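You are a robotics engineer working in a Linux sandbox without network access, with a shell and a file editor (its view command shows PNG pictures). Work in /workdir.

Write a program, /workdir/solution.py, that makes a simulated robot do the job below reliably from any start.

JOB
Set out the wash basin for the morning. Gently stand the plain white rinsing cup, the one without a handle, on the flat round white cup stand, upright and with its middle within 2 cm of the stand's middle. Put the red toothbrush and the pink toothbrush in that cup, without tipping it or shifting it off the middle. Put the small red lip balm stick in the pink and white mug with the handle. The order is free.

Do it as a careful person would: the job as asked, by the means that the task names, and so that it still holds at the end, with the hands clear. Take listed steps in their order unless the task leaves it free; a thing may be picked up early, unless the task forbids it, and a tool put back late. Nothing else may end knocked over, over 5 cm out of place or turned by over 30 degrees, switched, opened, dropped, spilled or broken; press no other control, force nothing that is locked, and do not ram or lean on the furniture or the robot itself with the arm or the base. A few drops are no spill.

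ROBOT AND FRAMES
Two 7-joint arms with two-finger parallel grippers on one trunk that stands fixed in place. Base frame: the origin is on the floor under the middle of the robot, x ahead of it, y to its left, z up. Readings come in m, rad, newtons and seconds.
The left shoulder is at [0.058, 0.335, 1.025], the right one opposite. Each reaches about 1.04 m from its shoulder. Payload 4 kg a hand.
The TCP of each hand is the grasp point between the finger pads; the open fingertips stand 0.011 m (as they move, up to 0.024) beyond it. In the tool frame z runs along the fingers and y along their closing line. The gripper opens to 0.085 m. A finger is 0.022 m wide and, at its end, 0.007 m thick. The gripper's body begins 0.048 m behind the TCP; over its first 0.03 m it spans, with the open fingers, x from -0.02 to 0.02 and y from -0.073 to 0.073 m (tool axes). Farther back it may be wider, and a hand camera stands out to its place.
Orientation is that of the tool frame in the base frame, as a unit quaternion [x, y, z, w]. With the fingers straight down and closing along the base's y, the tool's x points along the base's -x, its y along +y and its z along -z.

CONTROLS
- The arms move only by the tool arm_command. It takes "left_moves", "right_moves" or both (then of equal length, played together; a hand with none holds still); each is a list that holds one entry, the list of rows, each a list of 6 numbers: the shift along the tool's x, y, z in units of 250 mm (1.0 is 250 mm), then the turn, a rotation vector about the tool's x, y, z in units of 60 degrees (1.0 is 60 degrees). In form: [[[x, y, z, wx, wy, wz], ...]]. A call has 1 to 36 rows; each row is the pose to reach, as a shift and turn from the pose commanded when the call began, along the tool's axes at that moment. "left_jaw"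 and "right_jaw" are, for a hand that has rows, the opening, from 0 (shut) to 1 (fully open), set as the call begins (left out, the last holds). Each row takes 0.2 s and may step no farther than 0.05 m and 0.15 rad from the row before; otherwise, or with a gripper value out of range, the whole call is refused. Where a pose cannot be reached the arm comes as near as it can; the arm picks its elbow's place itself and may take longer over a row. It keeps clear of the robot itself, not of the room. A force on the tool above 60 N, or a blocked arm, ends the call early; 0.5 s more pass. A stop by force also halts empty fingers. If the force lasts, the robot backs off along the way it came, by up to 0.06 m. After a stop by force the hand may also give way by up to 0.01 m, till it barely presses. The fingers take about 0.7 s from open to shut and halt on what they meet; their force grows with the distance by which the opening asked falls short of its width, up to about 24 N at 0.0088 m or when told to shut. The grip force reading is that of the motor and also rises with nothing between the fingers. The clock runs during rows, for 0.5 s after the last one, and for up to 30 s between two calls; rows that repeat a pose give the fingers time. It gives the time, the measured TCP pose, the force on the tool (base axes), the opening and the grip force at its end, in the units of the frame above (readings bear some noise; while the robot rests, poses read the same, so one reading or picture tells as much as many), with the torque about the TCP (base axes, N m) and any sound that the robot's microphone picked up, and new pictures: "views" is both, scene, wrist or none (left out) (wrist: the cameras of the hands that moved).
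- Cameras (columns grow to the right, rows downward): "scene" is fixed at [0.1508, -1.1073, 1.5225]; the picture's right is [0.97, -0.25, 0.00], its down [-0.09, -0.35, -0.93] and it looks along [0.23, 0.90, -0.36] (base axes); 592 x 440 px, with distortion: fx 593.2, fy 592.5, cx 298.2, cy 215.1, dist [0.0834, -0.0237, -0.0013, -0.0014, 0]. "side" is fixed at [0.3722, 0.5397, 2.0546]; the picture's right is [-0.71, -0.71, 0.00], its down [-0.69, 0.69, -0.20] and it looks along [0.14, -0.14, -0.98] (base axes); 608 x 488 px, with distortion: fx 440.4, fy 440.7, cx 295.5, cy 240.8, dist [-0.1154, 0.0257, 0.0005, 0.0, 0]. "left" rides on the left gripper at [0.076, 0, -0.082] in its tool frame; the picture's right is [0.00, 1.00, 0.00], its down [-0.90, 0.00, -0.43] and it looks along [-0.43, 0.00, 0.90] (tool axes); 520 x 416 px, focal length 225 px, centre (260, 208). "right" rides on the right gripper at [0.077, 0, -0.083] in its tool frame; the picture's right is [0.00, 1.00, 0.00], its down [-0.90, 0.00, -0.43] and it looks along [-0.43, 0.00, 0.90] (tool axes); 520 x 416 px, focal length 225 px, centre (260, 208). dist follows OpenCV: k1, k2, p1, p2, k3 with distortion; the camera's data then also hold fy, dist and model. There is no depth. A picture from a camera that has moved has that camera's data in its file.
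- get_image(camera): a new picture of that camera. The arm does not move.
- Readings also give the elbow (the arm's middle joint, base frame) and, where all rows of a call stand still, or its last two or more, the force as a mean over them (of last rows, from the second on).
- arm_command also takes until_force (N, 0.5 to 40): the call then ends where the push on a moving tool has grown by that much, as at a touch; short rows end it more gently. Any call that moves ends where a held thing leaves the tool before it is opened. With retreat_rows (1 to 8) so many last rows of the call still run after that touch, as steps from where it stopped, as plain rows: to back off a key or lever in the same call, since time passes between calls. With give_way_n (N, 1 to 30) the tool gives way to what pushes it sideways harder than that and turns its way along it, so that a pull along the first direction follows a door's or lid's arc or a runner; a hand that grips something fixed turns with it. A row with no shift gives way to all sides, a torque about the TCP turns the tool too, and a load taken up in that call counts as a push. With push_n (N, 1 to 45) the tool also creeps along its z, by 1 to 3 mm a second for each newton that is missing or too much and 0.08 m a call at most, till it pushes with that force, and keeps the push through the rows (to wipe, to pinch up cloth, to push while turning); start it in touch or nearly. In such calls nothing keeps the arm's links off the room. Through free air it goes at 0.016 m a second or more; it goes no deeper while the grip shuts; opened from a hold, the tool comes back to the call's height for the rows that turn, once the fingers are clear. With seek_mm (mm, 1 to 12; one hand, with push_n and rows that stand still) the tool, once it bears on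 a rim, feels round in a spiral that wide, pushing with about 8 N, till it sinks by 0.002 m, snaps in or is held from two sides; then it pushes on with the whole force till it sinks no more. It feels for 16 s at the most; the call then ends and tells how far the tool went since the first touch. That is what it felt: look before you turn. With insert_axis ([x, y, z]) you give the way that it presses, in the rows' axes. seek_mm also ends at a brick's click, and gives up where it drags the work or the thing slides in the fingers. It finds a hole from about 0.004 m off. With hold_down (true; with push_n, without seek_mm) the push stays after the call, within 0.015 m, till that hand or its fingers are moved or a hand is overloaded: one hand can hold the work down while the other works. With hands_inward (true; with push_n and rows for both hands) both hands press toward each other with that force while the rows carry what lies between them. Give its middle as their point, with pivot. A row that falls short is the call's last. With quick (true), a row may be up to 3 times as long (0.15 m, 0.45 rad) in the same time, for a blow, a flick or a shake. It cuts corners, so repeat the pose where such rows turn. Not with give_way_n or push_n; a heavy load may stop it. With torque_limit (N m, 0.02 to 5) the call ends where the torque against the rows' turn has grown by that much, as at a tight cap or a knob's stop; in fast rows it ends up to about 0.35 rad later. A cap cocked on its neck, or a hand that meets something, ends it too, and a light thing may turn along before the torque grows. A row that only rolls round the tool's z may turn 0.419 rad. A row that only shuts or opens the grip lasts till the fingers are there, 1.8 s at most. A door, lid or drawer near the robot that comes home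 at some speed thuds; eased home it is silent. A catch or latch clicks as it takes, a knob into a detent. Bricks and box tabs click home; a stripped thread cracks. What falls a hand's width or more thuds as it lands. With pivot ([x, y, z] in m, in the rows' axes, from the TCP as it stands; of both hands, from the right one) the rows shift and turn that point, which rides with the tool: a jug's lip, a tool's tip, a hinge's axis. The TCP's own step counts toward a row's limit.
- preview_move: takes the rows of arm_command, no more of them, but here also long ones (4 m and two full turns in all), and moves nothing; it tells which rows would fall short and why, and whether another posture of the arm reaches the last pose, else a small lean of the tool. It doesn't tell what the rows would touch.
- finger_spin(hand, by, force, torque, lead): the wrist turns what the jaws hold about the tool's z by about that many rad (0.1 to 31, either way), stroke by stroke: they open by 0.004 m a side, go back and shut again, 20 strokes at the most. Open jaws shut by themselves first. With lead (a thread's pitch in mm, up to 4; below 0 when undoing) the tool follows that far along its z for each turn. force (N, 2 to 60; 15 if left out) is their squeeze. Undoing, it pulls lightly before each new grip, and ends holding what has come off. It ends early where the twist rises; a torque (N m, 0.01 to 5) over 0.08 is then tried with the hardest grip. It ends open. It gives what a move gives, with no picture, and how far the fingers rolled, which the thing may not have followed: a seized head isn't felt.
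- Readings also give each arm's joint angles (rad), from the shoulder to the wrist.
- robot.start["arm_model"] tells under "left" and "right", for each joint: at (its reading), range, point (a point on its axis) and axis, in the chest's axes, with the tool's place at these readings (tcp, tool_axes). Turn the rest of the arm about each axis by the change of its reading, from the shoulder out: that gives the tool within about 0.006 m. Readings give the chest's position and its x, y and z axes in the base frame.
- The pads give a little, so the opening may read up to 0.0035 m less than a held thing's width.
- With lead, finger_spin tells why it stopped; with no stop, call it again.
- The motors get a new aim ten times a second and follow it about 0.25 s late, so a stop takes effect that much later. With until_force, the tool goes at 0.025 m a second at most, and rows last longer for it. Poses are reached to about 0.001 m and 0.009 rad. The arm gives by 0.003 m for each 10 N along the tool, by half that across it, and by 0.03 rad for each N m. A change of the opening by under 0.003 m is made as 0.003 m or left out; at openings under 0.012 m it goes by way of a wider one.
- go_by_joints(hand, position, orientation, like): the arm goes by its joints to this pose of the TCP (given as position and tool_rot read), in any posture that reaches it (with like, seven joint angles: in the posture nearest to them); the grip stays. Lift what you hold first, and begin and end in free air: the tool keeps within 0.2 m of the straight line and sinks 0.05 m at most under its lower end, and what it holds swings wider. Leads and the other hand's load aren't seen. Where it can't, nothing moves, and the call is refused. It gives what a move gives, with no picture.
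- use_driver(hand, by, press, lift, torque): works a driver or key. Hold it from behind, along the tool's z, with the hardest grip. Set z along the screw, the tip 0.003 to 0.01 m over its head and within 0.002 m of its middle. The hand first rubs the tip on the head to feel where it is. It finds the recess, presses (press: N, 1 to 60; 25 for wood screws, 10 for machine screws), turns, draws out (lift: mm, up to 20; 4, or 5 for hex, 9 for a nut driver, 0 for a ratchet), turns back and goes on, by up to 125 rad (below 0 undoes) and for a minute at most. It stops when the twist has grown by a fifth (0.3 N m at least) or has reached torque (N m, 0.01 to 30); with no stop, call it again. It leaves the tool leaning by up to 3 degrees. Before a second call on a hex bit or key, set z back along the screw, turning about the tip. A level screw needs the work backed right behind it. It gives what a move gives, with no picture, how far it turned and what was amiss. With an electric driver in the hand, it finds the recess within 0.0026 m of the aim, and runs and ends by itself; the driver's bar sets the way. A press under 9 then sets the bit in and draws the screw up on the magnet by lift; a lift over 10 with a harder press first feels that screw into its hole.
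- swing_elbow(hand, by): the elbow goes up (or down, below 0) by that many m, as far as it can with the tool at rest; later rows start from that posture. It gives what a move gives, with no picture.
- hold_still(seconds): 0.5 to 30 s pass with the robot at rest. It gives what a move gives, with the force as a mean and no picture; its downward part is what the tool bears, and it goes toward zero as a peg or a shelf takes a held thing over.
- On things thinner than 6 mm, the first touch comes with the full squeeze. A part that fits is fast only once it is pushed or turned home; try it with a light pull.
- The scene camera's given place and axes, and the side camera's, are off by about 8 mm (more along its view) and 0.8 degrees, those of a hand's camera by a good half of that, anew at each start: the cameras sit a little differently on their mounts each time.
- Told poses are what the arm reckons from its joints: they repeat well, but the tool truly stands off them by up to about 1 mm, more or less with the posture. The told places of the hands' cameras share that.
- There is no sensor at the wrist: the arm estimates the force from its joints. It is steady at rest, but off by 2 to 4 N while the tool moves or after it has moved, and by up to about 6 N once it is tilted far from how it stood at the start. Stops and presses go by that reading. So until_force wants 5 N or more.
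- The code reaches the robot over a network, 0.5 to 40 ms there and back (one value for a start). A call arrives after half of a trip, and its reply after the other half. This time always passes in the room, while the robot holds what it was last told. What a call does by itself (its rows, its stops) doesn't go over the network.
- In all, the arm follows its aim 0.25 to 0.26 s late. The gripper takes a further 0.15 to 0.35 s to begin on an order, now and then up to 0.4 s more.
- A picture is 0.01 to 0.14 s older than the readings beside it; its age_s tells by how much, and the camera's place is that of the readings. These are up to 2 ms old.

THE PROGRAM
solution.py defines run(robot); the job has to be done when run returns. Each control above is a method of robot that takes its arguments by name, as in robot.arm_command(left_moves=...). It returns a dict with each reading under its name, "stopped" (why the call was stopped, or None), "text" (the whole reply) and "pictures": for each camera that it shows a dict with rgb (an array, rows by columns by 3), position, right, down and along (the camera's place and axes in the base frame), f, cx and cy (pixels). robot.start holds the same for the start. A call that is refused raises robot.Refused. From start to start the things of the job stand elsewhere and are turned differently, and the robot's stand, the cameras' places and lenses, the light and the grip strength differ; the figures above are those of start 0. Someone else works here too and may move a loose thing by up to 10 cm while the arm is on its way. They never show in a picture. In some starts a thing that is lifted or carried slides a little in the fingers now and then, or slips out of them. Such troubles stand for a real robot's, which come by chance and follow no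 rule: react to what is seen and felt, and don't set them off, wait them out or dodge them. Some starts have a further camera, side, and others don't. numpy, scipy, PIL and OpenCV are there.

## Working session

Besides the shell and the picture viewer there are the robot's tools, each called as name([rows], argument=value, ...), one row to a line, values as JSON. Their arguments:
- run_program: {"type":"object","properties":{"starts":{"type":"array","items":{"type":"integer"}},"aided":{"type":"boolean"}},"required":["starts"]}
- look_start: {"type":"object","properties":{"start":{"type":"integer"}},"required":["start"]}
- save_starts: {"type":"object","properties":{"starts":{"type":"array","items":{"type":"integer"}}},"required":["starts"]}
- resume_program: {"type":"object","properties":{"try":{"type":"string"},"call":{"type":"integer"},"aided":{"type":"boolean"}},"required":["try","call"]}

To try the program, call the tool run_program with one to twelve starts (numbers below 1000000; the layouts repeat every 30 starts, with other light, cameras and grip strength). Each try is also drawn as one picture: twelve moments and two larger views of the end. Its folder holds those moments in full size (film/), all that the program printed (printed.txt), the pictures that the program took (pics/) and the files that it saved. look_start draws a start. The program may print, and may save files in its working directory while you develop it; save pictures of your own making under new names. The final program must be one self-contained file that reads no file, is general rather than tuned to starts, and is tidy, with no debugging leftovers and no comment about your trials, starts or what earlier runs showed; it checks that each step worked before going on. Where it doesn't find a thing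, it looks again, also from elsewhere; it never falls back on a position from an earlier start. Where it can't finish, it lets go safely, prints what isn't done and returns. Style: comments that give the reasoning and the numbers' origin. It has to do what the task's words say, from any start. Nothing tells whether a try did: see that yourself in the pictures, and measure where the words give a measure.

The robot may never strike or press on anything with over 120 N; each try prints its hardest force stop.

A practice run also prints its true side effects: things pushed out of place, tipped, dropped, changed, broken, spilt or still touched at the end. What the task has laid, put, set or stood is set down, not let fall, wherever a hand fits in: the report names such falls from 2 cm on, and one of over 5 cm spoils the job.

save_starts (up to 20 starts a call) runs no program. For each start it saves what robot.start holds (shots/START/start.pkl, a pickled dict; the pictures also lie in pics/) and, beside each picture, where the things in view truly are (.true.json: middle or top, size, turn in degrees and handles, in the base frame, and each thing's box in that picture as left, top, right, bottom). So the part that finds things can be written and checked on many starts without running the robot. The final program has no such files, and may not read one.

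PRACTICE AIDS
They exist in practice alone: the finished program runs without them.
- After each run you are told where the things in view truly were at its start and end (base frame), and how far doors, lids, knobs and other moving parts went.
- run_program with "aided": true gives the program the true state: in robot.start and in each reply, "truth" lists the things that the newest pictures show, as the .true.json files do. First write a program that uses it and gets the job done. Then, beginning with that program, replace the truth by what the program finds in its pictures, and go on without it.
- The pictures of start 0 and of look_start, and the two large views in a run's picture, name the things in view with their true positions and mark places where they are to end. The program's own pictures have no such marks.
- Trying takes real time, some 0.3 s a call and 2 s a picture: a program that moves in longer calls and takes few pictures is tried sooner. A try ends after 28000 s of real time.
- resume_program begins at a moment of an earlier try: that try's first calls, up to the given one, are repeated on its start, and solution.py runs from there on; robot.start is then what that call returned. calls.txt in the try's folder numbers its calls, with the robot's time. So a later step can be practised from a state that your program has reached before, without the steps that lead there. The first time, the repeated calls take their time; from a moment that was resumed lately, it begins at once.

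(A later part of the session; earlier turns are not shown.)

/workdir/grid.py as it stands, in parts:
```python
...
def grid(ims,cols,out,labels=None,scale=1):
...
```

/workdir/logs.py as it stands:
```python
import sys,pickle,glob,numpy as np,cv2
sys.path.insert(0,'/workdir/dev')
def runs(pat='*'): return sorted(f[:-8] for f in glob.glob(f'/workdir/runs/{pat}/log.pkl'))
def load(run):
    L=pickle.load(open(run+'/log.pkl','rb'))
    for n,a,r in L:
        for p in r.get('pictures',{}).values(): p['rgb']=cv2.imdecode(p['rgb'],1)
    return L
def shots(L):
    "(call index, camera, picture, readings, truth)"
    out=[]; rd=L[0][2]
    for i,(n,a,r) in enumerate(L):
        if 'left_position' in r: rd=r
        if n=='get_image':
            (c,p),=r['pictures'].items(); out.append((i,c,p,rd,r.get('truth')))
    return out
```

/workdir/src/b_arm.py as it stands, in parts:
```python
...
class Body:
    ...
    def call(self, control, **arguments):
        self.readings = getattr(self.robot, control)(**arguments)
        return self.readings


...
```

run_program(starts=[60,61,65,69,71,73,83,85], aided=true)

```text
start 60: the program ran to its end; ended at 365 s after 195 calls; force stops 0; side effects: none; picture: runs/009_start60/film.png
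truly, at the start (base frame, m): rinsing cup middle [0.836, 0.186, 0.833], turned 52.0 degrees; cup stand middle [0.779, 0.102, 0.796], turned -45.0 degrees; toothbrush middle [0.902, 0.23, 0.885], turned 55.0 degrees; toothbrush middle [0.895, 0.323, 0.875], turned -45.0 degrees; lip balm stick middle [0.393, 0.86, 0.824], turned -59.0 degrees; gargling mug middle [0.366, 0.699, 0.82], turned 92.0 degrees; mirror heater switch middle [0.583, 0.765, 1.179], turned to -10.0 degrees (shut -10.0, open 10.0); mirror light switch middle [0.583, 0.765, 1.214], turned to -10.0 degrees (shut -10.0, open 10.0); hand towel middle [0.809, 0.002, 1.028], its own corners [[0.826, 0.062, 0.791], [0.757, -0.043, 0.771], [0.763, -0.049, 0.836], [0.862, 0.037, 0.842]], 5% lying open
truly, at the end (base frame, m): rinsing cup middle [0.783, 0.095, 0.845], turned 54.0 degrees; cup stand middle [0.779, 0.102, 0.796], turned -45.0 degrees; toothbrush middle [0.81, 0.101, 0.882], turned 96.0 degrees; toothbrush middle [0.801, 0.09, 0.879], turned -83.0 degrees; lip balm stick middle [0.368, 0.687, 0.828], turned -64.0 degrees; gargling mug middle [0.366, 0.699, 0.82], turned 92.0 degrees; hand towel middle [0.808, 0.002, 1.028], its own corners [[0.826, 0.062, 0.791], [0.757, -0.043, 0.771], [0.763, -0.049, 0.837], [0.86, 0.037, 0.841]], 5% lying open; toothbrush middle [0.917, 0.279, 0.874], turned 59.0 degrees; clear toothbrush stand middle [0.89, 0.281, 0.82], turned -31.0 degrees; white toothbrush stand middle [0.899, 0.232, 0.812], turned -35.0 degrees; toothpaste tube middle [0.95, 0.217, 0.867], turned -55.0 degrees; toothbrush middle [1.018, 0.244, 0.885], turned -5.0 degrees; basin tap middle [0.959, 0.429, 0.917], turned to -0.0 degrees (shut 0.0, open 28.0); tall toothbrush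 stand middle [1.018, 0.248, 0.825], turned -45.0 degrees; scalp brush middle [1.071, 0.344, 0.968], turned -45.0 degrees; drain knob middle [0.768, 0.628, 0.878], slid to -0.0 (shut 0.0, open 0.024)
truly, parts that move: mirror heater switch turns from -10 (shut) to 10 (open) degrees: -10 at the start, -10 to -10 on the way, -10 at the end; mirror light switch turns from -10 (shut) to 10 (open) degrees: -10 at the start, -10 to -10 on the way, -10 at the end; basin tap turns from 0 (shut) to 28 (open) degrees: -0 at the start, -0 to -0 on the way, -0 at the end; drain knob slides from 0 (shut) to 24 (open) mm: -0 at the start, -0 to -0 on the way, -0 at the end; pop-up plug slides from 0 (shut) to 12 (open) mm: 12 at the start, 12 to 12 on the way, 12 at the end; right vanity door turns from 0 (shut) to 86 (open) degrees: 0 at the start, 0 to 0 on the way, 0 at the end; washer power button slides from 0 (shut) to 3 (open) mm: -0 at the start, -0 to -0 on the way, -0 at the end
the pink toothbrush: the pink toothbrush met something on its way down
Setback with the pink toothbrush: the pink toothbrush met something on its way down
** MOVED pink toothbrush (-116.0 -189.0 5.0) tilt 28 busy None clock 292.7
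** MOVED pink toothbrush (116.0 189.0 -5.0) tilt 14 busy None clock 292.7
** MOVED pink toothbrush (-116.0 -189.0 5.0) tilt 28 busy None clock 301.4
** MOVED pink toothbrush (116.0 189.0 -5.0) tilt 14 busy None clock 301.4
** MOVED pink toothbrush (-116.0 -189.0 5.0) tilt 28 busy None clock 309.6
** MOVED pink toothbrush (116.0 189.0 -5.0) tilt 14 busy None clock 359.0
** MOVED pink toothbrush (-116.0 -189.0 5.0) tilt 28 busy None clock 362.1
** MOVED pink toothbrush (116.0 189.0 -5.0) tilt 14 busy None clock 362.1
** MOVED pink toothbrush (-116.0 -189.0 5.0) tilt 28 busy None clock 364.9
** MOVED pink toothbrush (116.0 189.0 -5.0) tilt 14 busy None clock 364.9
real s 1030 cpu s 44

start 61: the program ran to its end; ended at 287 s after 154 calls; force stops 0; side effects: none; picture: runs/009_start61/film.png
truly, at the start (base frame, m): rinsing cup middle [0.919, 0.134, 0.833], turned -45.0 degrees; cup stand middle [0.779, 0.102, 0.796], turned -45.0 degrees; toothbrush middle [0.902, 0.23, 0.885], turned 55.0 degrees; toothbrush middle [0.896, 0.323, 0.875], turned -45.0 degrees; lip balm stick middle [0.516, 0.846, 0.824], turned -46.0 degrees; gargling mug middle [0.385, 0.824, 0.82], turned 159.0 degrees; mirror heater switch middle [0.583, 0.764, 1.179], turned to -10.0 degrees (shut -10.0, open 10.0); mirror light switch middle [0.583, 0.764, 1.214], turned to -10.0 degrees (shut -10.0, open 10.0); rolled hand towel middle [0.616, -0.728, 0.875], turned -41.0 degrees; soap bar middle [0.543, 0.755, 0.802], turned -25.0 degrees; hot towel cabinet door middle [0.801, -0.687, 0.993], turned to 0.0 degrees (shut 0.0, open 100.0); drain knob middle [0.769, 0.627, 0.878], slid to -0.0 (shut 0.0, open 0.024); rolled hand towel middle [0.661, -0.767, 0.875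], turned -41.0 degrees; bamboo tray middle [0.661, -0.767, 0.859], turned -41.0 degrees; hot towel cabinet middle [0.877, -0.608, 0.965], turned -45.0 degrees; left mirror door middle [0.471, 0.851, 1.429], turned to 12.6 degrees (shut 0.0, open 100.0)
truly, at the end (base frame, m): rinsing cup middle [0.783, 0.094, 0.845], turned -47.0 degrees; cup stand middle [0.779, 0.102, 0.796], turned -45.0 degrees; toothbrush middle [0.809, 0.101, 0.882], turned 97.0 degrees; toothbrush middle [0.801, 0.084, 0.878], turned -29.0 degrees; lip balm stick middle [0.396, 0.818, 0.828], turned -10.0 degrees; gargling mug middle [0.385, 0.824, 0.82], turned 159.0 degrees; hand towel middle [0.808, 0.002, 1.028], its own corners [[0.826, 0.061, 0.791], [0.757, -0.043, 0.771], [0.763, -0.05, 0.837], [0.861, 0.037, 0.842]], 5% lying open; toothbrush middle [0.923, 0.292, 0.875], turned 46.0 degrees; white toothbrush stand middle [0.899, 0.232, 0.812], turned -35.0 degrees; clear toothbrush stand middle [0.899, 0.294, 0.82], turned -20.0 degrees; toothpaste tube middle [0.95, 0.217, 0.867], turned -55.0 degrees; rolled hand towel middle [0.616, -0.728, 0.875], turned -41.0 degrees; toothbrush middle [1.018, 0.244, 0.885], turned -5.0 degrees; basin tap middle [0.959, 0.429, 0.917], turned to -0.0 degrees (shut 0.0, open 28.0); hot towel cabinet door middle [0.801, -0.687, 0.993], turned to 0.0 degrees (shut 0.0, open 100.0); rolled hand towel middle [0.661, -0.767, 0.875], turned -41.0 degrees
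truly, parts that move: mirror heater switch turns from -10 (shut) to 10 (open) degrees: -10 at the start, -10 to -10 on the way, -10 at the end; mirror light switch turns from -10 (shut) to 10 (open) degrees: -10 at the start, -10 to -10 on the way, -10 at the end; hot towel cabinet door turns from 0 (shut) to 100 (open) degrees: 0 at the start, 0 to 0 on the way, 0 at the end; drain knob slides from 0 (shut) to 24 (open) mm: -0 at the start, -0 to -0 on the way, -0 at the end; left mirror door turns from 0 (shut) to 100 (open) degrees: 12.6 at the start, 12.6 to 12.6 on the way, 12.6 at the end; pop-up plug slides from 0 (shut) to 12 (open) mm: 12 at the start, 12 to 12 on the way, 12 at the end; basin tap turns from 0 (shut) to 28 (open) degrees: -0 at the start, -0 to -0 on the way, -0 at the end; washer power button slides from 0 (shut) to 3 (open) mm: -0 at the start, -0 to -0 on the way, -0 at the end
Setback with the pink toothbrush: the pink toothbrush met something on its way down
real s 810 cpu s 35

start 65: the program ran to its end; ended at 223 s after 130 calls; force stops 0; side effects: none; picture: runs/009_start65/film.png
truly, at the start (base frame, m): rinsing cup middle [0.919, 0.134, 0.833], turned -45.0 degrees; cup stand middle [0.748, 0.108, 0.796], turned 48.0 degrees; toothbrush middle [0.902, 0.23, 0.885], turned 55.0 degrees; toothbrush middle [0.896, 0.323, 0.875], turned -45.0 degrees; lip balm stick middle [0.427, 0.716, 0.824], turned 173.0 degrees; gargling mug middle [0.292, 0.591, 0.82], turned -110.0 degrees; mirror heater switch middle [0.583, 0.764, 1.179], turned to -10.0 degrees (shut -10.0, open 10.0); mirror light switch middle [0.583, 0.764, 1.214], turned to -10.0 degrees (shut -10.0, open 10.0); drain knob middle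 [0.769, 0.627, 0.878], slid to -0.0 (shut 0.0, open 0.024); hand towel middle [0.809, 0.002, 1.028], its own corners [[0.826, 0.061, 0.791], [0.757, -0.043, 0.771], [0.763, -0.05, 0.836], [0.862, 0.037, 0.842]], 5% lying open; soap bar middle [0.543, 0.755, 0.802], turned -25.0 degrees
truly, at the end (base frame, m): rinsing cup middle [0.754, 0.115, 0.845], turned -47.0 degrees; cup stand middle [0.748, 0.108, 0.796], turned 48.0 degrees; toothbrush middle [0.78, 0.108, 0.882], turned 72.0 degrees; toothbrush middle [0.742, 0.089, 0.883], turned -45.0 degrees; lip balm stick middle [0.299, 0.602, 0.828], turned -156.0 degrees; gargling mug middle [0.292, 0.591, 0.82], turned -110.0 degrees; hand towel middle [0.809, 0.002, 1.028], its own corners [[0.826, 0.061, 0.791], [0.757, -0.043, 0.771], [0.763, -0.05, 0.836], [0.862, 0.037, 0.842]], 5% lying open; toothbrush middle [0.919, 0.297, 0.875], turned 15.0 degrees; white toothbrush stand middle [0.899, 0.232, 0.812], turned -35.0 degrees; toothpaste tube middle [0.95, 0.217, 0.867], turned -55.0 degrees; clear toothbrush stand middle [0.907, 0.316, 0.82], turned -45.0 degrees; toothbrush middle [1.018, 0.244, 0.885], turned -5.0 degrees; basin tap middle [0.959, 0.429, 0.917], turned to -0.0 degrees (shut 0.0, open 28.0); tall toothbrush stand middle [1.018, 0.247, 0.825], turned -45.0 degrees; scalp brush middle [1.072, 0.344, 0.968], turned -45.0 degrees; drain knob middle [0.769, 0.627, 0.878], slid to -0.0 (shut 0.0, open 0.024)
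truly, parts that move: mirror heater switch turns from -10 (shut) to 10 (open) degrees: -10 at the start, -10 to -10 on the way, -10 at the end; mirror light switch turns from -10 (shut) to 10 (open) degrees: -10 at the start, -10 to -10 on the way, -10 at the end; drain knob slides from 0 (shut) to 24 (open) mm: -0 at the start, -0 to -0 on the way, -0 at the end; pop-up plug slides from 0 (shut) to 12 (open) mm: 12 at the start, 12 to 12 on the way, 12 at the end; basin tap turns from 0 (shut) to 28 (open) degrees: -0 at the start, -0 to -0 on the way, -0 at the end; right vanity door turns from 0 (shut) to 86 (open) degrees: 0 at the start, 0 to 0 on the way, 0 at the end; washer power button slides from 0 (shut) to 3 (open) mm: -0 at the start, -0 to -0 on the way, -0 at the end
real s 605 cpu s 32

start 69: the program ran to its end; ended at 214 s after 122 calls; force stops 0; side effects: none; picture: runs/009_start69/film.png
truly, at the start (base frame, m): rinsing cup middle [0.926, 0.121, 0.833], turned -166.0 degrees; cup stand middle [0.779, 0.102, 0.796], turned -45.0 degrees; toothbrush middle [0.902, 0.23, 0.885], turned 55.0 degrees; toothbrush middle [0.895, 0.323, 0.875], turned -45.0 degrees; lip balm stick middle [0.358, 0.638, 0.824], turned -101.0 degrees; gargling mug middle [0.245, 0.689, 0.82], turned -80.0 degrees; mirror heater switch middle [0.583, 0.765, 1.179], turned to -10.0 degrees (shut -10.0, open 10.0); mirror light switch middle [0.583, 0.765, 1.214], turned to -10.0 degrees (shut -10.0, open 10.0); soap bar middle [0.543, 0.755, 0.802], turned -25.0 degrees; drain knob middle [0.768, 0.628, 0.878], slid to -0.0 (shut 0.0, open 0.024); hand towel middle [0.809, 0.002, 1.028], its own corners [[0.826, 0.062, 0.791], [0.757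, -0.043, 0.771], [0.763, -0.049, 0.836], [0.862, 0.037, 0.842]], 5% lying open; left mirror door middle [0.47, 0.851, 1.429], turned to 12.6 degrees (shut 0.0, open 100.0)
truly, at the end (base frame, m): rinsing cup middle [0.784, 0.096, 0.845], turned -160.0 degrees; cup stand middle [0.779, 0.102, 0.796], turned -45.0 degrees; toothbrush middle [0.811, 0.102, 0.882], turned 98.0 degrees; toothbrush middle [0.788, 0.069, 0.883], turned -46.0 degrees; lip balm stick middle [0.243, 0.699, 0.828], turned -75.0 degrees; gargling mug middle [0.245, 0.689, 0.82], turned -80.0 degrees; hand towel middle [0.809, 0.002, 1.028], its own corners [[0.826, 0.062, 0.791], [0.757, -0.043, 0.771], [0.763, -0.05, 0.836], [0.861, 0.038, 0.842]], 5% lying open; toothbrush middle [0.918, 0.303, 0.875], turned 14.0 degrees; white toothbrush stand middle [0.899, 0.232, 0.812], turned -35.0 degrees; toothpaste tube middle [0.95, 0.217, 0.867], turned -55.0 degrees; clear toothbrush stand middle [0.907, 0.316, 0.82], turned -45.0 degrees; toothbrush middle [1.018, 0.244, 0.885], turned -5.0 degrees; basin tap middle [0.959, 0.429, 0.917], turned to -0.0 degrees (shut 0.0, open 28.0); tall toothbrush stand middle [1.018, 0.248, 0.825], turned -45.0 degrees; scalp brush middle [1.071, 0.344, 0.968], turned -45.0 degrees; drain knob middle [0.768, 0.628, 0.878], slid to -0.0 (shut 0.0, open 0.024)
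truly, parts that move: mirror heater switch turns from -10 (shut) to 10 (open) degrees: -10 at the start, -10 to -10 on the way, -10 at the end; mirror light switch turns from -10 (shut) to 10 (open) degrees: -10 at the start, -10 to -10 on the way, -10 at the end; drain knob slides from 0 (shut) to 24 (open) mm: -0 at the start, -0 to -0 on the way, -0 at the end; left mirror door turns from 0 (shut) to 100 (open) degrees: 12.6 at the start, 12.6 to 12.6 on the way, 12.6 at the end; pop-up plug slides from 0 (shut) to 12 (open) mm: 12 at the start, 12 to 12 on the way, 12 at the end; basin tap turns from 0 (shut) to 28 (open) degrees: -0 at the start, -0 to -0 on the way, -0 at the end; right vanity door turns from 0 (shut) to 86 (open) degrees: 0 at the start, 0 to 0 on the way, 0 at the end; washer power button slides from 0 (shut) to 3 (open) mm: -0 at the start, -0 to -0 on the way, -0 at the end
real s 546 cpu s 29

start 71: the program ran to its end; ended at 240 s after 140 calls; force stops 0; side effects: none; picture: runs/009_start71/film.png
truly, at the start (base frame, m): rinsing cup middle [0.695, -0.605, 0.833], turned -90.0 degrees; cup stand middle [0.573, -0.529, 0.796], turned -90.0 degrees; toothbrush middle [0.75, -0.526, 0.885], turned 10.0 degrees; toothbrush middle [0.811, -0.455, 0.875], turned -90.0 degrees; lip balm stick middle [0.672, 0.209, 0.824], turned -53.0 degrees; gargling mug middle [0.765, 0.224, 0.82], turned -110.0 degrees; hand towel middle [0.523, -0.621, 1.028], its own corners [[0.577, -0.591, 0.791], [0.455, -0.616, 0.771], [0.455, -0.625, 0.836], [0.586, -0.633, 0.842]], 5% lying open; toothpaste tube middle [0.775, -0.568, 0.867], turned -100.0 degrees; white toothbrush stand middle [0.75, -0.522, 0.812], turned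 -80.0 degrees; toothbrush middle [0.813, -0.485, 0.875], turned -30.0 degrees; clear toothbrush stand middle [0.815, -0.468, 0.82], turned -90.0 degrees; toothbrush middle [0.842, -0.597, 0.885], turned -50.0 degrees; mirror heater switch middle [0.903, 0.078, 1.179], turned to -10.0 degrees (shut -10.0, open 10.0)
truly, at the end (base frame, m): rinsing cup middle [0.566, -0.541, 0.845], turned -93.0 degrees; cup stand middle [0.573, -0.529, 0.796], turned -90.0 degrees; toothbrush middle [0.588, -0.552, 0.884], turned -17.0 degrees; toothbrush middle [0.577, -0.556, 0.879], turned -109.0 degrees; lip balm stick middle [0.766, 0.235, 0.828], turned -13.0 degrees; gargling mug middle [0.765, 0.224, 0.82], turned -110.0 degrees; washer power button middle [0.324, 0.442, 0.98], slid to -0.0 (shut 0.0, open 0.003); tissue box middle [0.501, 0.532, 1.038], turned -76.0 degrees; flat tray middle [0.502, 0.537, 1.043], turned -76.0 degrees; hand towel middle [0.523, -0.621, 1.028], its own corners [[0.577, -0.591, 0.791], [0.455, -0.616, 0.771], [0.454, -0.625, 0.837], [0.585, -0.633, 0.842]], 5% lying open; washer start button middle [0.324, 0.502, 0.98], slid to -0.0 (shut 0.0, open 0.003); toothbrush middle [0.8, -0.493, 0.875], turned -20.0 degrees; washer course button middle [0.34, 0.557, 0.993], slid to -0.0 (shut 0.0, open 0.003); white toothbrush stand middle [0.75, -0.522, 0.812], turned -80.0 degrees; washer dry button middle [0.311, 0.557, 0.968], slid to -0.0 (shut 0.0, open 0.003); clear toothbrush stand middle [0.804, -0.47, 0.82], turned -80.0 degrees
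truly, parts that move: mirror heater switch turns from -10 (shut) to 10 (open) degrees: -10 at the start, -10 to -10 on the way, -10 at the end; washer power button slides from 0 (shut) to 3 (open) mm: -0 at the start, -0 to -0 on the way, -0 at the end; washer start button slides from 0 (shut) to 3 (open) mm: -0 at the start, -0 to -0 on the way, -0 at the end; washer course button slides from 0 (shut) to 3 (open) mm: -0 at the start, -0 to -0 on the way, -0 at the end; washer dry button slides from 0 (shut) to 3 (open) mm: -0 at the start, -0 to -0 on the way, -0 at the end; basin tap turns from 0 (shut) to 28 (open) degrees: -0 at the start, -0 to -0 on the way, -0 at the end; mirror light switch turns from -10 (shut) to 10 (open) degrees: -10 at the start, -10 to -10 on the way, -10 at the end; drain knob slides from 0 (shut) to 24 (open) mm: -0 at the start, -0 to -0 on the way, -0 at the end
** MOVED rinsing cup (-4.0 -4.0 -1.0) tilt 0 busy pink toothbrush clock 130.5
** MOVED red toothbrush (-5.0 -4.0 -1.0) tilt 31 busy pink toothbrush clock 130.5
** MOVED pink toothbrush (-223.0 -63.0 4.0) tilt 27 busy None clock 142.4
** MOVED pink toothbrush (223.0 63.0 -4.0) tilt 6 busy None clock 142.4
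** MOVED pink toothbrush (-223.0 -63.0 4.0) tilt 27 busy None clock 144.2
** MOVED pink toothbrush (223.0 63.0 -4.0) tilt 6 busy None clock 144.2
** MOVED pink toothbrush (-223.0 -63.0 4.0) tilt 27 busy None clock 160.4
real s 689 cpu s 35

start 73: the program ran to its end; ended at 229 s after 126 calls; force stops 0; side effects: none; picture: runs/009_start73/film.png
truly, at the start (base frame, m): rinsing cup middle [0.745, -0.555, 0.833], turned -90.0 degrees; cup stand middle [0.607, -0.459, 0.796], turned 86.0 degrees; toothbrush middle [0.801, -0.476, 0.885], turned 10.0 degrees; toothbrush middle [0.861, -0.405, 0.875], turned -90.0 degrees; lip balm stick middle [0.936, 0.217, 0.824], turned -18.0 degrees; gargling mug middle [0.635, 0.323, 0.82], turned -97.0 degrees; hand towel middle [0.573, -0.571, 1.028], its own corners [[0.627, -0.541, 0.791], [0.505, -0.566, 0.771], [0.505, -0.575, 0.836], [0.636, -0.583, 0.842]], 5% lying open; mirror heater switch middle [0.953, 0.128, 1.179], turned to -10.0 degrees (shut -10.0, open 10.0); mirror light switch middle [0.953, 0.128, 1.214], turned to -10.0 degrees (shut -10.0, open 10.0)
truly, at the end (base frame, m): rinsing cup middle [0.608, -0.449, 0.845], turned -91.0 degrees; cup stand middle [0.607, -0.459, 0.796], turned 86.0 degrees; toothbrush middle [0.632, -0.457, 0.884], turned -2.0 degrees; toothbrush middle [0.608, -0.475, 0.881], turned -73.0 degrees; lip balm stick middle [0.638, 0.331, 0.828], turned 17.0 degrees; gargling mug middle [0.635, 0.323, 0.82], turned -97.0 degrees; washer power button middle [0.374, 0.492, 0.98], slid to -0.0 (shut 0.0, open 0.003); hand towel middle [0.573, -0.571, 1.028], its own corners [[0.627, -0.541, 0.791], [0.505, -0.566, 0.771], [0.505, -0.575, 0.836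], [0.636, -0.583, 0.842]], 5% lying open; washer start button middle [0.374, 0.552, 0.98], slid to -0.0 (shut 0.0, open 0.003); toothbrush middle [0.863, -0.434, 0.875], turned -30.0 degrees; tissue box middle [0.551, 0.582, 1.038], turned -76.0 degrees; white toothbrush stand middle [0.8, -0.472, 0.812], turned -80.0 degrees; flat tray middle [0.552, 0.587, 1.043], turned -76.0 degrees; toothpaste tube middle [0.825, -0.518, 0.867], turned -100.0 degrees; clear toothbrush stand middle [0.865, -0.417, 0.82], turned -90.0 degrees; washer course button middle [0.39, 0.607, 0.993], slid to -0.0 (shut 0.0, open 0.003)
truly, parts that move: mirror heater switch turns from -10 (shut) to 10 (open) degrees: -10 at the start, -10 to -10 on the way, -10 at the end; mirror light switch turns from -10 (shut) to 10 (open) degrees: -10 at the start, -10 to -10 on the way, -10 at the end; washer power button slides from 0 (shut) to 3 (open) mm: -0 at the start, -0 to -0 on the way, -0 at the end; washer start button slides from 0 (shut) to 3 (open) mm: -0 at the start, -0 to -0 on the way, -0 at the end; washer course button slides from 0 (shut) to 3 (open) mm: -0 at the start, -0 to -0 on the way, -0 at the end; washer dry button slides from 0 (shut) to 3 (open) mm: -0 at the start, -0 to -0 on the way, -0 at the end; basin tap turns from 0 (shut) to 28 (open) degrees: -0 at the start, -0 to -0 on the way, -0 at the end; drain knob slides from 0 (shut) to 24 (open) mm: -0 at the start, -0 to -0 on the way, -0 at the end
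real s 592 cpu s 30

start 83: the program ran to its end; ended at 326 s after 195 calls; force stops 0; side effects: none; picture: runs/009_start83/film.png
truly, at the start (base frame, m): rinsing cup middle [0.919, 0.134, 0.833], turned -45.0 degrees; cup stand middle [0.804, 0.166, 0.796], turned 52.0 degrees; toothbrush middle [0.902, 0.23, 0.885], turned 55.0 degrees; toothbrush middle [0.896, 0.323, 0.875], turned -45.0 degrees; lip balm stick middle [0.305, 0.782, 0.824], turned 21.0 degrees; gargling mug middle [0.274, 0.709, 0.82], turned -33.0 degrees; mirror heater switch middle [0.583, 0.764, 1.179], turned to -10.0 degrees (shut -10.0, open 10.0); mirror light switch middle [0.583, 0.764, 1.214], turned to -10.0 degrees (shut -10.0, open 10.0); hand towel middle [0.809, 0.002, 1.028], its own corners [[0.826, 0.061, 0.791], [0.757, -0.043, 0.771], [0.763, -0.05, 0.836], [0.862, 0.037, 0.842]], 5% lying open
truly, at the end (base frame, m): rinsing cup middle [0.808, 0.174, 0.845], turned -46.0 degrees; cup stand middle [0.804, 0.166, 0.796], turned 52.0 degrees; toothbrush middle [0.836, 0.172, 0.882], turned 91.0 degrees; toothbrush middle [0.814, 0.148, 0.883], turned -63.0 degrees; lip balm stick middle [0.264, 0.716, 0.828], turned 37.0 degrees; gargling mug middle [0.274, 0.709, 0.82], turned -33.0 degrees; hand towel middle [0.809, 0.002, 1.028], its own corners [[0.826, 0.061, 0.791], [0.757, -0.043, 0.771], [0.763, -0.05, 0.836], [0.862, 0.037, 0.842]], 5% lying open; toothbrush middle [0.921, 0.3, 0.876], turned 29.0 degrees; white toothbrush stand middle [0.899, 0.232, 0.812], turned -35.0 degrees; clear toothbrush stand middle [0.901, 0.306, 0.82], turned -29.0 degrees; toothpaste tube middle [0.95, 0.217, 0.867], turned -55.0 degrees; toothbrush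 middle [1.018, 0.244, 0.885], turned -5.0 degrees; basin tap middle [0.959, 0.429, 0.917], turned to -0.0 degrees (shut 0.0, open 28.0); tall toothbrush stand middle [1.018, 0.247, 0.825], turned -45.0 degrees; scalp brush middle [1.072, 0.344, 0.968], turned -45.0 degrees; drain knob middle [0.769, 0.627, 0.878], slid to -0.0 (shut 0.0, open 0.024)
truly, parts that move: mirror heater switch turns from -10 (shut) to 10 (open) degrees: -10 at the start, -10 to -10 on the way, -10 at the end; mirror light switch turns from -10 (shut) to 10 (open) degrees: -10 at the start, -10 to -10 on the way, -10 at the end; drain knob slides from 0 (shut) to 24 (open) mm: -0 at the start, -0 to -0 on the way, -0 at the end; pop-up plug slides from 0 (shut) to 12 (open) mm: 12 at the start, 12 to 12 on the way, 12 at the end; basin tap turns from 0 (shut) to 28 (open) degrees: -0 at the start, -0 to -0 on the way, -0 at the end; washer power button slides from 0 (shut) to 3 (open) mm: -0 at the start, -0 to -0 on the way, -0 at the end; washer start button slides from 0 (shut) to 3 (open) mm: -0 at the start, -0 to -0 on the way, -0 at the end; washer course button slides from 0 (shut) to 3 (open) mm: -0 at the start, -0 to -0 on the way, -0 at the end
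Setback with the pink toothbrush: the pink toothbrush met something on its way down
Setback with the lip balm: the mug is not to be found
real s 954 cpu s 40

start 85: the program ran to its end; ended at 303 s after 166 calls; force stops 0; side effects: none; picture: runs/009_start85/film.png
truly, at the start (base frame, m): rinsing cup middle [0.919, 0.134, 0.833], turned -45.0 degrees; cup stand middle [0.765, 0.122, 0.796], turned -148.0 degrees; toothbrush middle [0.902, 0.23, 0.885], turned 55.0 degrees; toothbrush middle [0.896, 0.323, 0.875], turned -45.0 degrees; lip balm stick middle [0.479, 0.854, 0.824], turned 172.0 degrees; gargling mug middle [0.282, 0.569, 0.82], turned -16.0 degrees; mirror heater switch middle [0.583, 0.764, 1.179], turned to -10.0 degrees (shut -10.0, open 10.0); mirror light switch middle [0.583, 0.764, 1.214], turned to -10.0 degrees (shut -10.0, open 10.0); hand towel middle [0.809, 0.002, 1.028], its own corners [[0.826, 0.061, 0.791], [0.757, -0.043, 0.771], [0.763, -0.05, 0.836], [0.862, 0.037, 0.842]], 5% lying open
truly, at the end (base frame, m): rinsing cup middle [0.755, 0.115, 0.845], turned -46.0 degrees; cup stand middle [0.765, 0.122, 0.796], turned -148.0 degrees; toothbrush middle [0.78, 0.104, 0.882], turned 64.0 degrees; toothbrush middle [0.767, 0.134, 0.882], turned -47.0 degrees; lip balm stick middle [0.271, 0.573, 0.828], turned -113.0 degrees; gargling mug middle [0.282, 0.569, 0.82], turned -16.0 degrees; hand towel middle [0.809, 0.002, 1.028], its own corners [[0.826, 0.061, 0.791], [0.757, -0.043, 0.771], [0.763, -0.05, 0.836], [0.862, 0.037, 0.842]], 5% lying open; toothbrush middle [0.908, 0.292, 0.875], turned 39.0 degrees; white toothbrush stand middle [0.899, 0.232, 0.812], turned -35.0 degrees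; clear toothbrush stand middle [0.901, 0.309, 0.82], turned -33.0 degrees; toothpaste tube middle [0.95, 0.217, 0.867], turned -55.0 degrees; toothbrush middle [1.018, 0.244, 0.885], turned -5.0 degrees; basin tap middle [0.959, 0.429, 0.917], turned to -0.0 degrees (shut 0.0, open 28.0); tall toothbrush stand middle [1.018, 0.247, 0.825], turned -45.0 degrees; scalp brush middle [1.072, 0.344, 0.968], turned -45.0 degrees; drain knob middle [0.769, 0.627, 0.878], slid to -0.0 (shut 0.0, open 0.024)
truly, parts that move: mirror heater switch turns from -10 (shut) to 10 (open) degrees: -10 at the start, -10 to -10 on the way, -10 at the end; mirror light switch turns from -10 (shut) to 10 (open) degrees: -10 at the start, -10 to -10 on the way, -10 at the end; basin tap turns from 0 (shut) to 28 (open) degrees: -0 at the start, -0 to -0 on the way, -0 at the end; drain knob slides from 0 (shut) to 24 (open) mm: -0 at the start, -0 to -0 on the way, -0 at the end; pop-up plug slides from 0 (shut) to 12 (open) mm: 12 at the start, 12 to 12 on the way, 12 at the end; right vanity door turns from 0 (shut) to 86 (open) degrees: 0 at the start, 0 to 0 on the way, 0 at the end; baby oil flip cap turns from 0 (shut) to 150 (open) degrees: -0 at the start, -0 to -0 on the way, -0 at the end; washer power button slides from 0 (shut) to 3 (open) mm: -0 at the start, -0 to -0 on the way, -0 at the end
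Setback with the pink toothbrush: the pink toothbrush is no longer where it was
Setback with the pink toothbrush: the pink toothbrush met something on its way down
real s 839 cpu s 35
```

```bash
cd /workdir && grep -v "search\|MOVED" runs/009_start60/debug.txt | cut -c1-150 | head -75
```

```text
  basin s0.64
  map off ['(-0.2 -1.0)', '(0.6 -1.0)']
  found #11 red toothbrush (80.7 -353.8 883.9) t0 err (0.3 2.7 -1.1) true tilt 0
  found #11 pink toothbrush (144.9 -285.9 876.2) t0 err (3.6 -0.0 1.2) true tilt 0
  found #11 rinsing cup (1.9 -340.2 832.5) t0 err (-0.6 0.7 -0.5) true tilt 0
  found #11 cup stand (-98.2 -367.0 796.0) t0 err (-1.1 2.4 -0.0) true tilt 0
  grasp rinsing cup left heading -55 pitch 45 opening 0.085 gap 0.0358
  again #13 s-0.04 shift (-10.3 16.1 -0.0) rinsing cup (-8.4 -324.2 832.5) t0 err (2.5 51.4 -0.5) true tilt 0
Setback with the rinsing cup: the rinsing cup is no longer where it was
  found #20 red toothbrush (80.8 -353.9 883.6) t0 err (0.5 2.6 -1.4) true tilt 0
  found #20 pink toothbrush (144.2 -285.7 877.1) t0 err (3.0 0.2 2.1) true tilt 0
  found #20 rinsing cup (-12.3 -374.9 832.5) t0 err (-1.4 0.6 -0.5) true tilt 0
  found #20 cup stand (-98.2 -366.8 796.0) t0 err (-1.0 2.5 -0.0) true tilt 0
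  grasp rinsing cup left heading -60 pitch 45 opening 0.085 gap 0.0297
  again #22 s0.65 shift (-0.3 -0.2 0.0) rinsing cup (-12.6 -375.1 832.5) t0 err (-1.7 0.4 -0.5) true tilt 0
  again #24 s0.41 shift (1.3 -0.8 0.0) rinsing cup (-11.3 -375.9 832.5) t0 err (-0.4 -0.4 -0.5) true tilt 0
    #27 gripped rinsing cup (-10.8 -375.7 832.5) t0 err (0.1 -0.2 -0.5) true tilt 1 w 0.0703
  place heading -60 pitch 45 lean to -32 gap 0.0230
    #31 over rinsing cup (-98.7 -367.2 859.0) t0 err (-0.1 -0.3 -0.0) true tilt 1 w 0.0703
    lowered to (-0.2 0.1 0.2) [-2.3  1.   0.7]
    #34 down rinsing cup (-98.4 -366.8 844.7) t0 err (-0.5 -0.6 -0.3) true tilt 1 w 0.0703
  found #42 red toothbrush (80.5 -353.8 884.1) t0 err (0.2 2.7 -0.9) true tilt 0
  found #42 pink toothbrush (144.7 -285.9 876.5) t0 err (3.4 -0.0 1.5) true tilt 0
  found #42 rinsing cup (-99.3 -365.6 844.5) t0 err (-1.4 0.6 -0.5) true tilt 0
  found #42 cup stand (-99.0 -365.3 796.0) t0 err (-1.9 4.0 -0.0) true tilt 0
  grasp red toothbrush left heading -50 pitch 28 opening 0.04 gap 0.0202
  again #44 s0.88 shift (-0.2 0.3 -0.0) red toothbrush (80.3 -353.5 884.1) t0 err (-0.0 3.0 -0.9) true tilt 0
  again #46 s0.71 shift (-0.1 0.1 -0.0) red toothbrush (80.2 -353.4 884.1) t0 err (-0.1 3.1 -0.9) true tilt 0
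    #49 gripped red toothbrush (80.4 -353.3 884.1) t0 err (0.1 3.3 -1.9) true tilt 0 w 0.0137
  place heading -56 pitch 46 lean to -30 gap 0.0187
    #53 over red toothbrush (-85.9 -373.6 998.9) t10 err (-0.0 3.2 -1.1) true tilt 10 w 0.0132
    lowered to (0.4 -0.4 -2.3) [-1.9 -0.1 -1.1]
    #56 down red toothbrush (-81.4 -375.9 889.9) t20 err (-0.5 3.1 -0.1) true tilt 20 w 0.0132
  found #65 red toothbrush (-78.2 -379.4 883.5) t33 err (-2.9 2.4 1.5) true tilt 31
  found #65 pink toothbrush (145.2 -285.9 875.9) t0 err (4.0 -0.0 0.9) true tilt 0
  found #65 rinsing cup (-99.2 -365.5 844.5) t0 err (-1.4 0.7 -0.5) true tilt 0
  found #65 cup stand (-98.5 -365.8 796.0) t0 err (-1.3 3.5 -0.0) true tilt 0
  grasp pink toothbrush left heading -70 pitch 38 opening 0.024 gap 0.0058
  again #67 s0.78 shift (-0.0 -2.5 -0.0) pink toothbrush (145.2 -288.4 875.9) t0 err (3.9 -2.5 0.9) true tilt 0
  again #69 s0.73 shift (0.0 0.4 -0.0) pink toothbrush (145.2 -288.0 875.9) t0 err (4.0 -2.1 0.9) true tilt 0
    #72 gripped pink toothbrush (145.3 -287.9 875.9) t0 err (8.4 2.2 -1.1) true tilt 9 w 0.0161
  place heading -67 pitch 41 lean to -120 gap 0.0179
    #76 over pink toothbrush (-109.9 -383.8 990.0) t2 err (7.8 2.2 -1.0) true tilt 7 w 0.0161
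   -- call 77 stopped in row 5 (left hand): the force on the tool changed by as much as was asked; the commanded pose now lies on the row's line, as f
    lowered to (0.1 -0.6 -1.6) [-1.2 -1.6 -0.4]
    #82 down pink toothbrush (145.3 -288.5 874.3) t0 err (7.6 2.3 -1.7) true tilt 9 w 0.0161
Setback with the pink toothbrush: the pink toothbrush met something on its way down
  found #91 red toothbrush (-78.2 -379.6 883.6) t33 err (-2.9 2.2 1.6) true tilt 31
  found #91 pink toothbrush (141.9 -291.8 876.2) t8 err (3.5 1.1 0.2) true tilt 9
  found #91 rinsing cup (-99.3 -365.5 844.5) t0 err (-1.5 0.7 -0.5) true tilt 0
  found #91 cup stand (-98.9 -365.6 796.0) t0 err (-1.7 3.8 -0.0) true tilt 0
  grasp pink toothbrush left heading -66 pitch 41 opening 0.04 gap 0.0010
  again #93 s0.76 shift (0.0 -1.2 0.0) pink toothbrush (142.0 -293.0 876.2) t8 err (3.6 -0.1 0.2) true tilt 9
  again #95 s0.69 shift (-0.2 0.1 0.0) pink toothbrush (141.8 -292.9 876.2) t8 err (3.4 0.0 0.2) true tilt 9
    #98 gripped pink toothbrush (141.7 -293.0 876.2) t8 err (7.5 5.6 -1.8) true tilt 17 w 0.0161
  place heading -67 pitch 41 lean to -120 gap 0.0174
    #102 over pink toothbrush (-110.5 -384.2 989.9) t3 err (7.9 3.9 -0.1) true tilt 7 w 0.0161
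   -- call 103 stopped in row 5 (left hand): the force on the tool changed by as much as was asked; the commanded pose now lies on the row's line, as 
    lowered to (0.2 -0.2 -1.8) [-1.4 -1.2 -0.7]
    #108 down pink toothbrush (141.7 -293.5 874.4) t8 err (7.6 5.1 -2.6) true tilt 17 w 0.0161
Setback with the pink toothbrush: the pink toothbrush met something on its way down
  found #117 red toothbrush (-78.1 -379.9 883.2) t32 err (-2.9 1.9 1.2) true tilt 32
  found #117 pink toothbrush (121.7 -277.6 870.3) t26 err (3.8 1.9 -0.7) true tilt 27
  found #117 rinsing cup (-99.4 -365.6 844.5) t0 err (-1.6 0.6 -0.5) true tilt 0
  found #117 cup stand (-99.0 -365.8 796.0) t0 err (-1.8 3.6 -0.0) true tilt 0
  grasp pink toothbrush left heading -47 pitch 11 opening 0.04 gap 0.0341
  again #123 s0.79 shift (1.1 -2.3 -0.0) pink toothbrush (122.8 -279.9 870.3) t26 err (4.9 -0.4 -0.7) true tilt 27
  again #125 s0.79 shift (0.8 -0.9 0.0) pink toothbrush (123.6 -280.8 870.3) t26 err (5.7 -1.3 -0.7) true tilt 27
    #128 gripped pink toothbrush (123.5 -280.9 870.4) t26 err (-12.1 48.8 -3.6) true tilt 21 w 0.0149
  place heading -68 pitch 31 lean to -120 gap 0.0168
    #132 over pink toothbrush (-110.1 -384.1 989.9) t3 err (-235.7 -51.6 115.9) true tilt 14 w 0.0149
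    lowered to (-0.1 -0.2 -2.1) [-0.6 -0.1 -3.3]
    #135 down pink toothbrush (-109.7 -383.8 885.1) t5 err (-235.3 -51.3 11.1) true tilt 14 w 0.0149
  found #155 red toothbrush (-78.9 -380.5 883.7) t31 err (-2.9 2.0 1.7) true tilt 31
  found #155 pink toothbrush (-88.8 -385.8 877.6) t28 err (-214.5 -53.3 3.6) true tilt 14
```

```bash
cd /workdir && for s in 61 65 69 71 73 83 85; do echo == $s; grep -v "search\|MOVED\|found" runs/009_start$s/debug.txt | sed -n '/grasp pink/,/grasp lip/p' | grep -v "map off\|red within\|grasp lip" | sed 's/pink toothbrush//; s/the force on the tool changed by as much as was asked/FORCE/' | cut -c1-120 | head -12; done
```

```text
== 61
  grasp  left heading -70 pitch 38 opening 0.024 gap 0.0053
  again #56 s0.79 shift (0.0 -1.8 -0.0)  (146.0 -287.7 875.9) t0 err (3.4 -2.6 0.9) true tilt 0
  again #58 s0.70 shift (0.1 0.7 -0.0)  (146.1 -287.0 875.9) t0 err (3.5 -1.9 0.9) true tilt 0
    #61 gripped  (146.0 -287.0 875.9) t0 err (8.4 3.0 -1.1) true tilt 9 w 0.016
  place heading -67 pitch 41 lean to -120 gap 0.0165
    #65 over  (-111.9 -385.7 989.7) t3 err (8.5 2.6 -1.3) true tilt 7 w 0.016
   -- call 66 stopped in row 5 (left hand): FORCE; the commanded pose now lies on the row's line, as far along as the to
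    lowered to (-0.1 -0.5 -0.7) [ 1.6 -1.8  1.7]
    #71 down  (146.0 -287.7 875.2) t0 err (8.3 2.3 -0.8) true tilt 9 w 0.016
Setback with the : the pink toothbrush met something on its way down
  grasp  left heading -66 pitch 40 opening 0.04 gap 0.0003
  again #82 s0.77 shift (-0.4 -1.7 0.0)  (142.3 -294.5 875.7) t8 err (3.9 -2.4 -0.3) true tilt 9
== 65
  grasp  left heading -70 pitch 48 opening 0.024 gap 0.0090
  again #61 s0.76 shift (1.5 -1.9 -0.0)  (144.2 -285.9 878.6) t0 err (3.7 -0.7 3.6) true tilt 0
  again #63 s0.59 shift (-0.2 0.1 -0.0)  (144.0 -285.8 878.6) t0 err (3.4 -0.7 3.6) true tilt 0
    #66 gripped  (144.5 -285.6 878.6) t0 err (1.8 -1.2 2.6) true tilt 2 w 0.0189
  place heading -65 pitch 50 lean to -135 gap 0.0148
    #70 over  (-122.5 -344.4 989.3) t3 err (2.6 -1.3 3.3) true tilt 1 w 0.0189
    lowered to (-0.3 -0.5 -1.0) [ 0.2 -0.4  1.7]
    #73 down  (-123.1 -344.7 886.2) t5 err (2.7 -1.0 3.2) true tilt 3 w 0.0189
== 69
  grasp  left heading -70 pitch 48 opening 0.024 gap 0.0071
  again #61 s0.75 shift (0.3 -1.6 -0.0)  (145.5 -286.0 877.6) t0 err (4.0 -0.9 2.6) true tilt 0
  again #63 s0.69 shift (0.6 -0.2 -0.0)  (146.1 -286.2 877.6) t0 err (4.6 -1.1 2.6) true tilt 0
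    #66 gripped  (145.7 -286.3 877.6) t0 err (2.1 -0.5 1.6) true tilt 2 w 0.0189
  place heading -65 pitch 50 lean to -135 gap 0.0147
    #70 over  (-113.6 -381.7 989.4) t3 err (2.3 -0.6 2.4) true tilt 1 w 0.0184
    lowered to (0.5 -0.1 -1.7) [ 0.   1.4 -0.2]
    #73 down  (-113.3 -381.4 885.4) t5 err (2.0 -1.0 1.4) true tilt 3 w 0.0184
== 71
  grasp  right heading -70 pitch 28 opening 0.024 gap 0.0090
  again #59 s0.75 shift (-0.1 -0.8 -0.0)  (142.9 -284.4 876.7) t0 err (3.7 -0.7 1.7) true tilt 0
  again #61 s0.77 shift (0.4 -0.5 -0.0)  (143.2 -284.9 876.7) t0 err (4.0 -1.2 1.7) true tilt 0
    #64 gripped  (142.9 -285.0 876.7) t0 err (15.4 36.5 1.7) true tilt 6 w 0.0157
  place heading -68 pitch 32 lean to -105 gap 0.0164
    #68 over  (-109.2 -381.5 989.6) t3 err (-236.7 -60.0 114.6) true tilt 6 w 0.0157
    lowered to (0.1 -0.2 -1.0) [ 1.6 -1.8  1.5]
    #71 down  (-109.3 -381.3 886.2) t5 err (-236.8 -59.8 11.2) true tilt 6 w 0.0157
== 73
  grasp  right heading -55 pitch 28 opening 0.04 gap 0.0069
  again #56 s0.74 shift (-0.4 0.9 -0.0)  (141.4 -284.4 880.1) t0 err (2.4 2.0 5.1) true tilt 0
  again #58 s0.72 shift (0.1 -0.4 -0.0)  (141.5 -284.8 880.1) t0 err (2.6 1.6 5.1) true tilt 0
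    #61 gripped  (141.4 -284.9 880.1) t0 err (2.5 2.5 3.1) true tilt 3 w 0.0104
  place heading -59 pitch 32 lean to -90 gap 0.0147
    #65 over  (-115.6 -347.3 988.6) t3 err (2.5 2.0 2.6) true tilt 5 w 0.0101
    lowered to (-0.2 -0.1 -1.1) [-0.6  1.6  4.4]
    #68 down  (-115.9 -346.9 886.1) t5 err (3.2 2.4 3.1) true tilt 8 w 0.0101
== 83
  grasp  left heading -70 pitch 38 opening 0.024 gap 0.0083
  again #62 s0.76 shift (0.4 -2.1 -0.0)  (144.4 -285.7 877.0) t0 err (3.9 -0.6 2.0) true tilt 0
  again #64 s0.71 shift (-0.5 0.3 -0.0)  (143.8 -285.4 877.0) t0 err (3.4 -0.3 2.0) true tilt 0
    #67 gripped  (143.7 -285.5 877.0) t0 err (8.2 4.6 0.0) true tilt 9 w 0.0161
  place heading -67 pitch 41 lean to -120 gap 0.0143
    #71 over  (-38.3 -344.1 989.3) t3 err (8.4 4.8 0.3) true tilt 7 w 0.0161
   -- call 72 stopped in row 5 (left hand): FORCE; the commanded pose now lies on the row's line, as far along as the to
    lowered to (0.0 0.3 -1.4) [1.  1.5 1.7]
    #77 down  (143.9 -285.0 875.6) t0 err (7.7 4.3 -0.4) true tilt 9 w 0.0161
Setback with the : the pink toothbrush met something on its way down
  grasp  left heading -46 pitch 35 opening 0.024 gap 0.0013
  again #88 s0.77 shift (-0.8 -0.8 0.0)  (142.4 -289.6 875.6) t13 err (4.1 1.8 0.6) true tilt 13
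== 85
  grasp  left heading -35 pitch 28 opening 0.024 gap 0.0035
  again #61 s0.40 shift (6.4 -7.4 0.0)  (155.6 -291.2 845.0) t0 err (11.9 -4.6 -30.0) true tilt 0
Setback with the : the pink toothbrush is no longer where it was
  grasp  left heading -70 pitch 38 opening 0.024 gap 0.0057
  again #70 s0.78 shift (0.6 -3.7 -0.0)  (147.7 -288.6 873.6) t0 err (4.0 -1.9 -1.4) true tilt 0
  again #72 s0.74 shift (0.1 0.4 -0.0)  (147.8 -288.2 873.6) t0 err (4.1 -1.5 -1.4) true tilt 0
    #75 gripped  (147.8 -288.1 873.6) t0 err (7.7 0.6 -3.4) true tilt 6 w 0.0159
  place heading -66 pitch 40 lean to -135 gap 0.0153
    #79 over  (-119.7 -348.3 990.3) t3 err (7.6 1.0 -2.7) true tilt 4 w 0.0159
   -- call 80 stopped in row 6 (left hand): FORCE; the commanded pose now lies on the row's line, as far along as the to
    lowered to (-0.1 0.0 -0.7) [-2.  -0.8  3. ]
    #85 down  (147.8 -288.1 872.9) t0 err (8.4 1.4 -3.1) true tilt 6 w 0.0159
```

```bash
cd /workdir && cat > dev/pics.py <<'E'
"pics.py run call[,call..] [x0 y0 x1 y1 scale] ... -> v/a.png"
import sys; sys.path.insert(0,'/workdir')
import logs,grid,cv2
def get(run,calls,box=None):
    L=logs.load(logs.runs('*'+run)[-1]); out=[]
    for c in calls:
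        while not L[c][2].get('pictures'): c-=1
        im=list(L[c][2]['pictures'].values())[0]['rgb'][...,::-1]
        out.append((im[box[1]:box[3],box[0]:box[2]] if box else im,'%s#%d'%(run,c)))
    return out
if __name__=='__main__':
    box=[int(x) for x in sys.argv[1].split(',')] if sys.argv[1]!='-' else None; o=[]
    for a in sys.argv[4:]:
        r,c=a.split(':'); o+=get(r,[int(x) for x in c.split(',')],box)
    grid.grid([i for i,l in o],int(sys.argv[3]),'/workdir/v/a.png',[l for i,l in o],float(sys.argv[2]))
E
python3 dev/pics.py 200,130,320,340 2.6 6 start71:61,64,68 start73:58,61,65 start60:69,72,76,46,49,53
```

```text
(no output)
```

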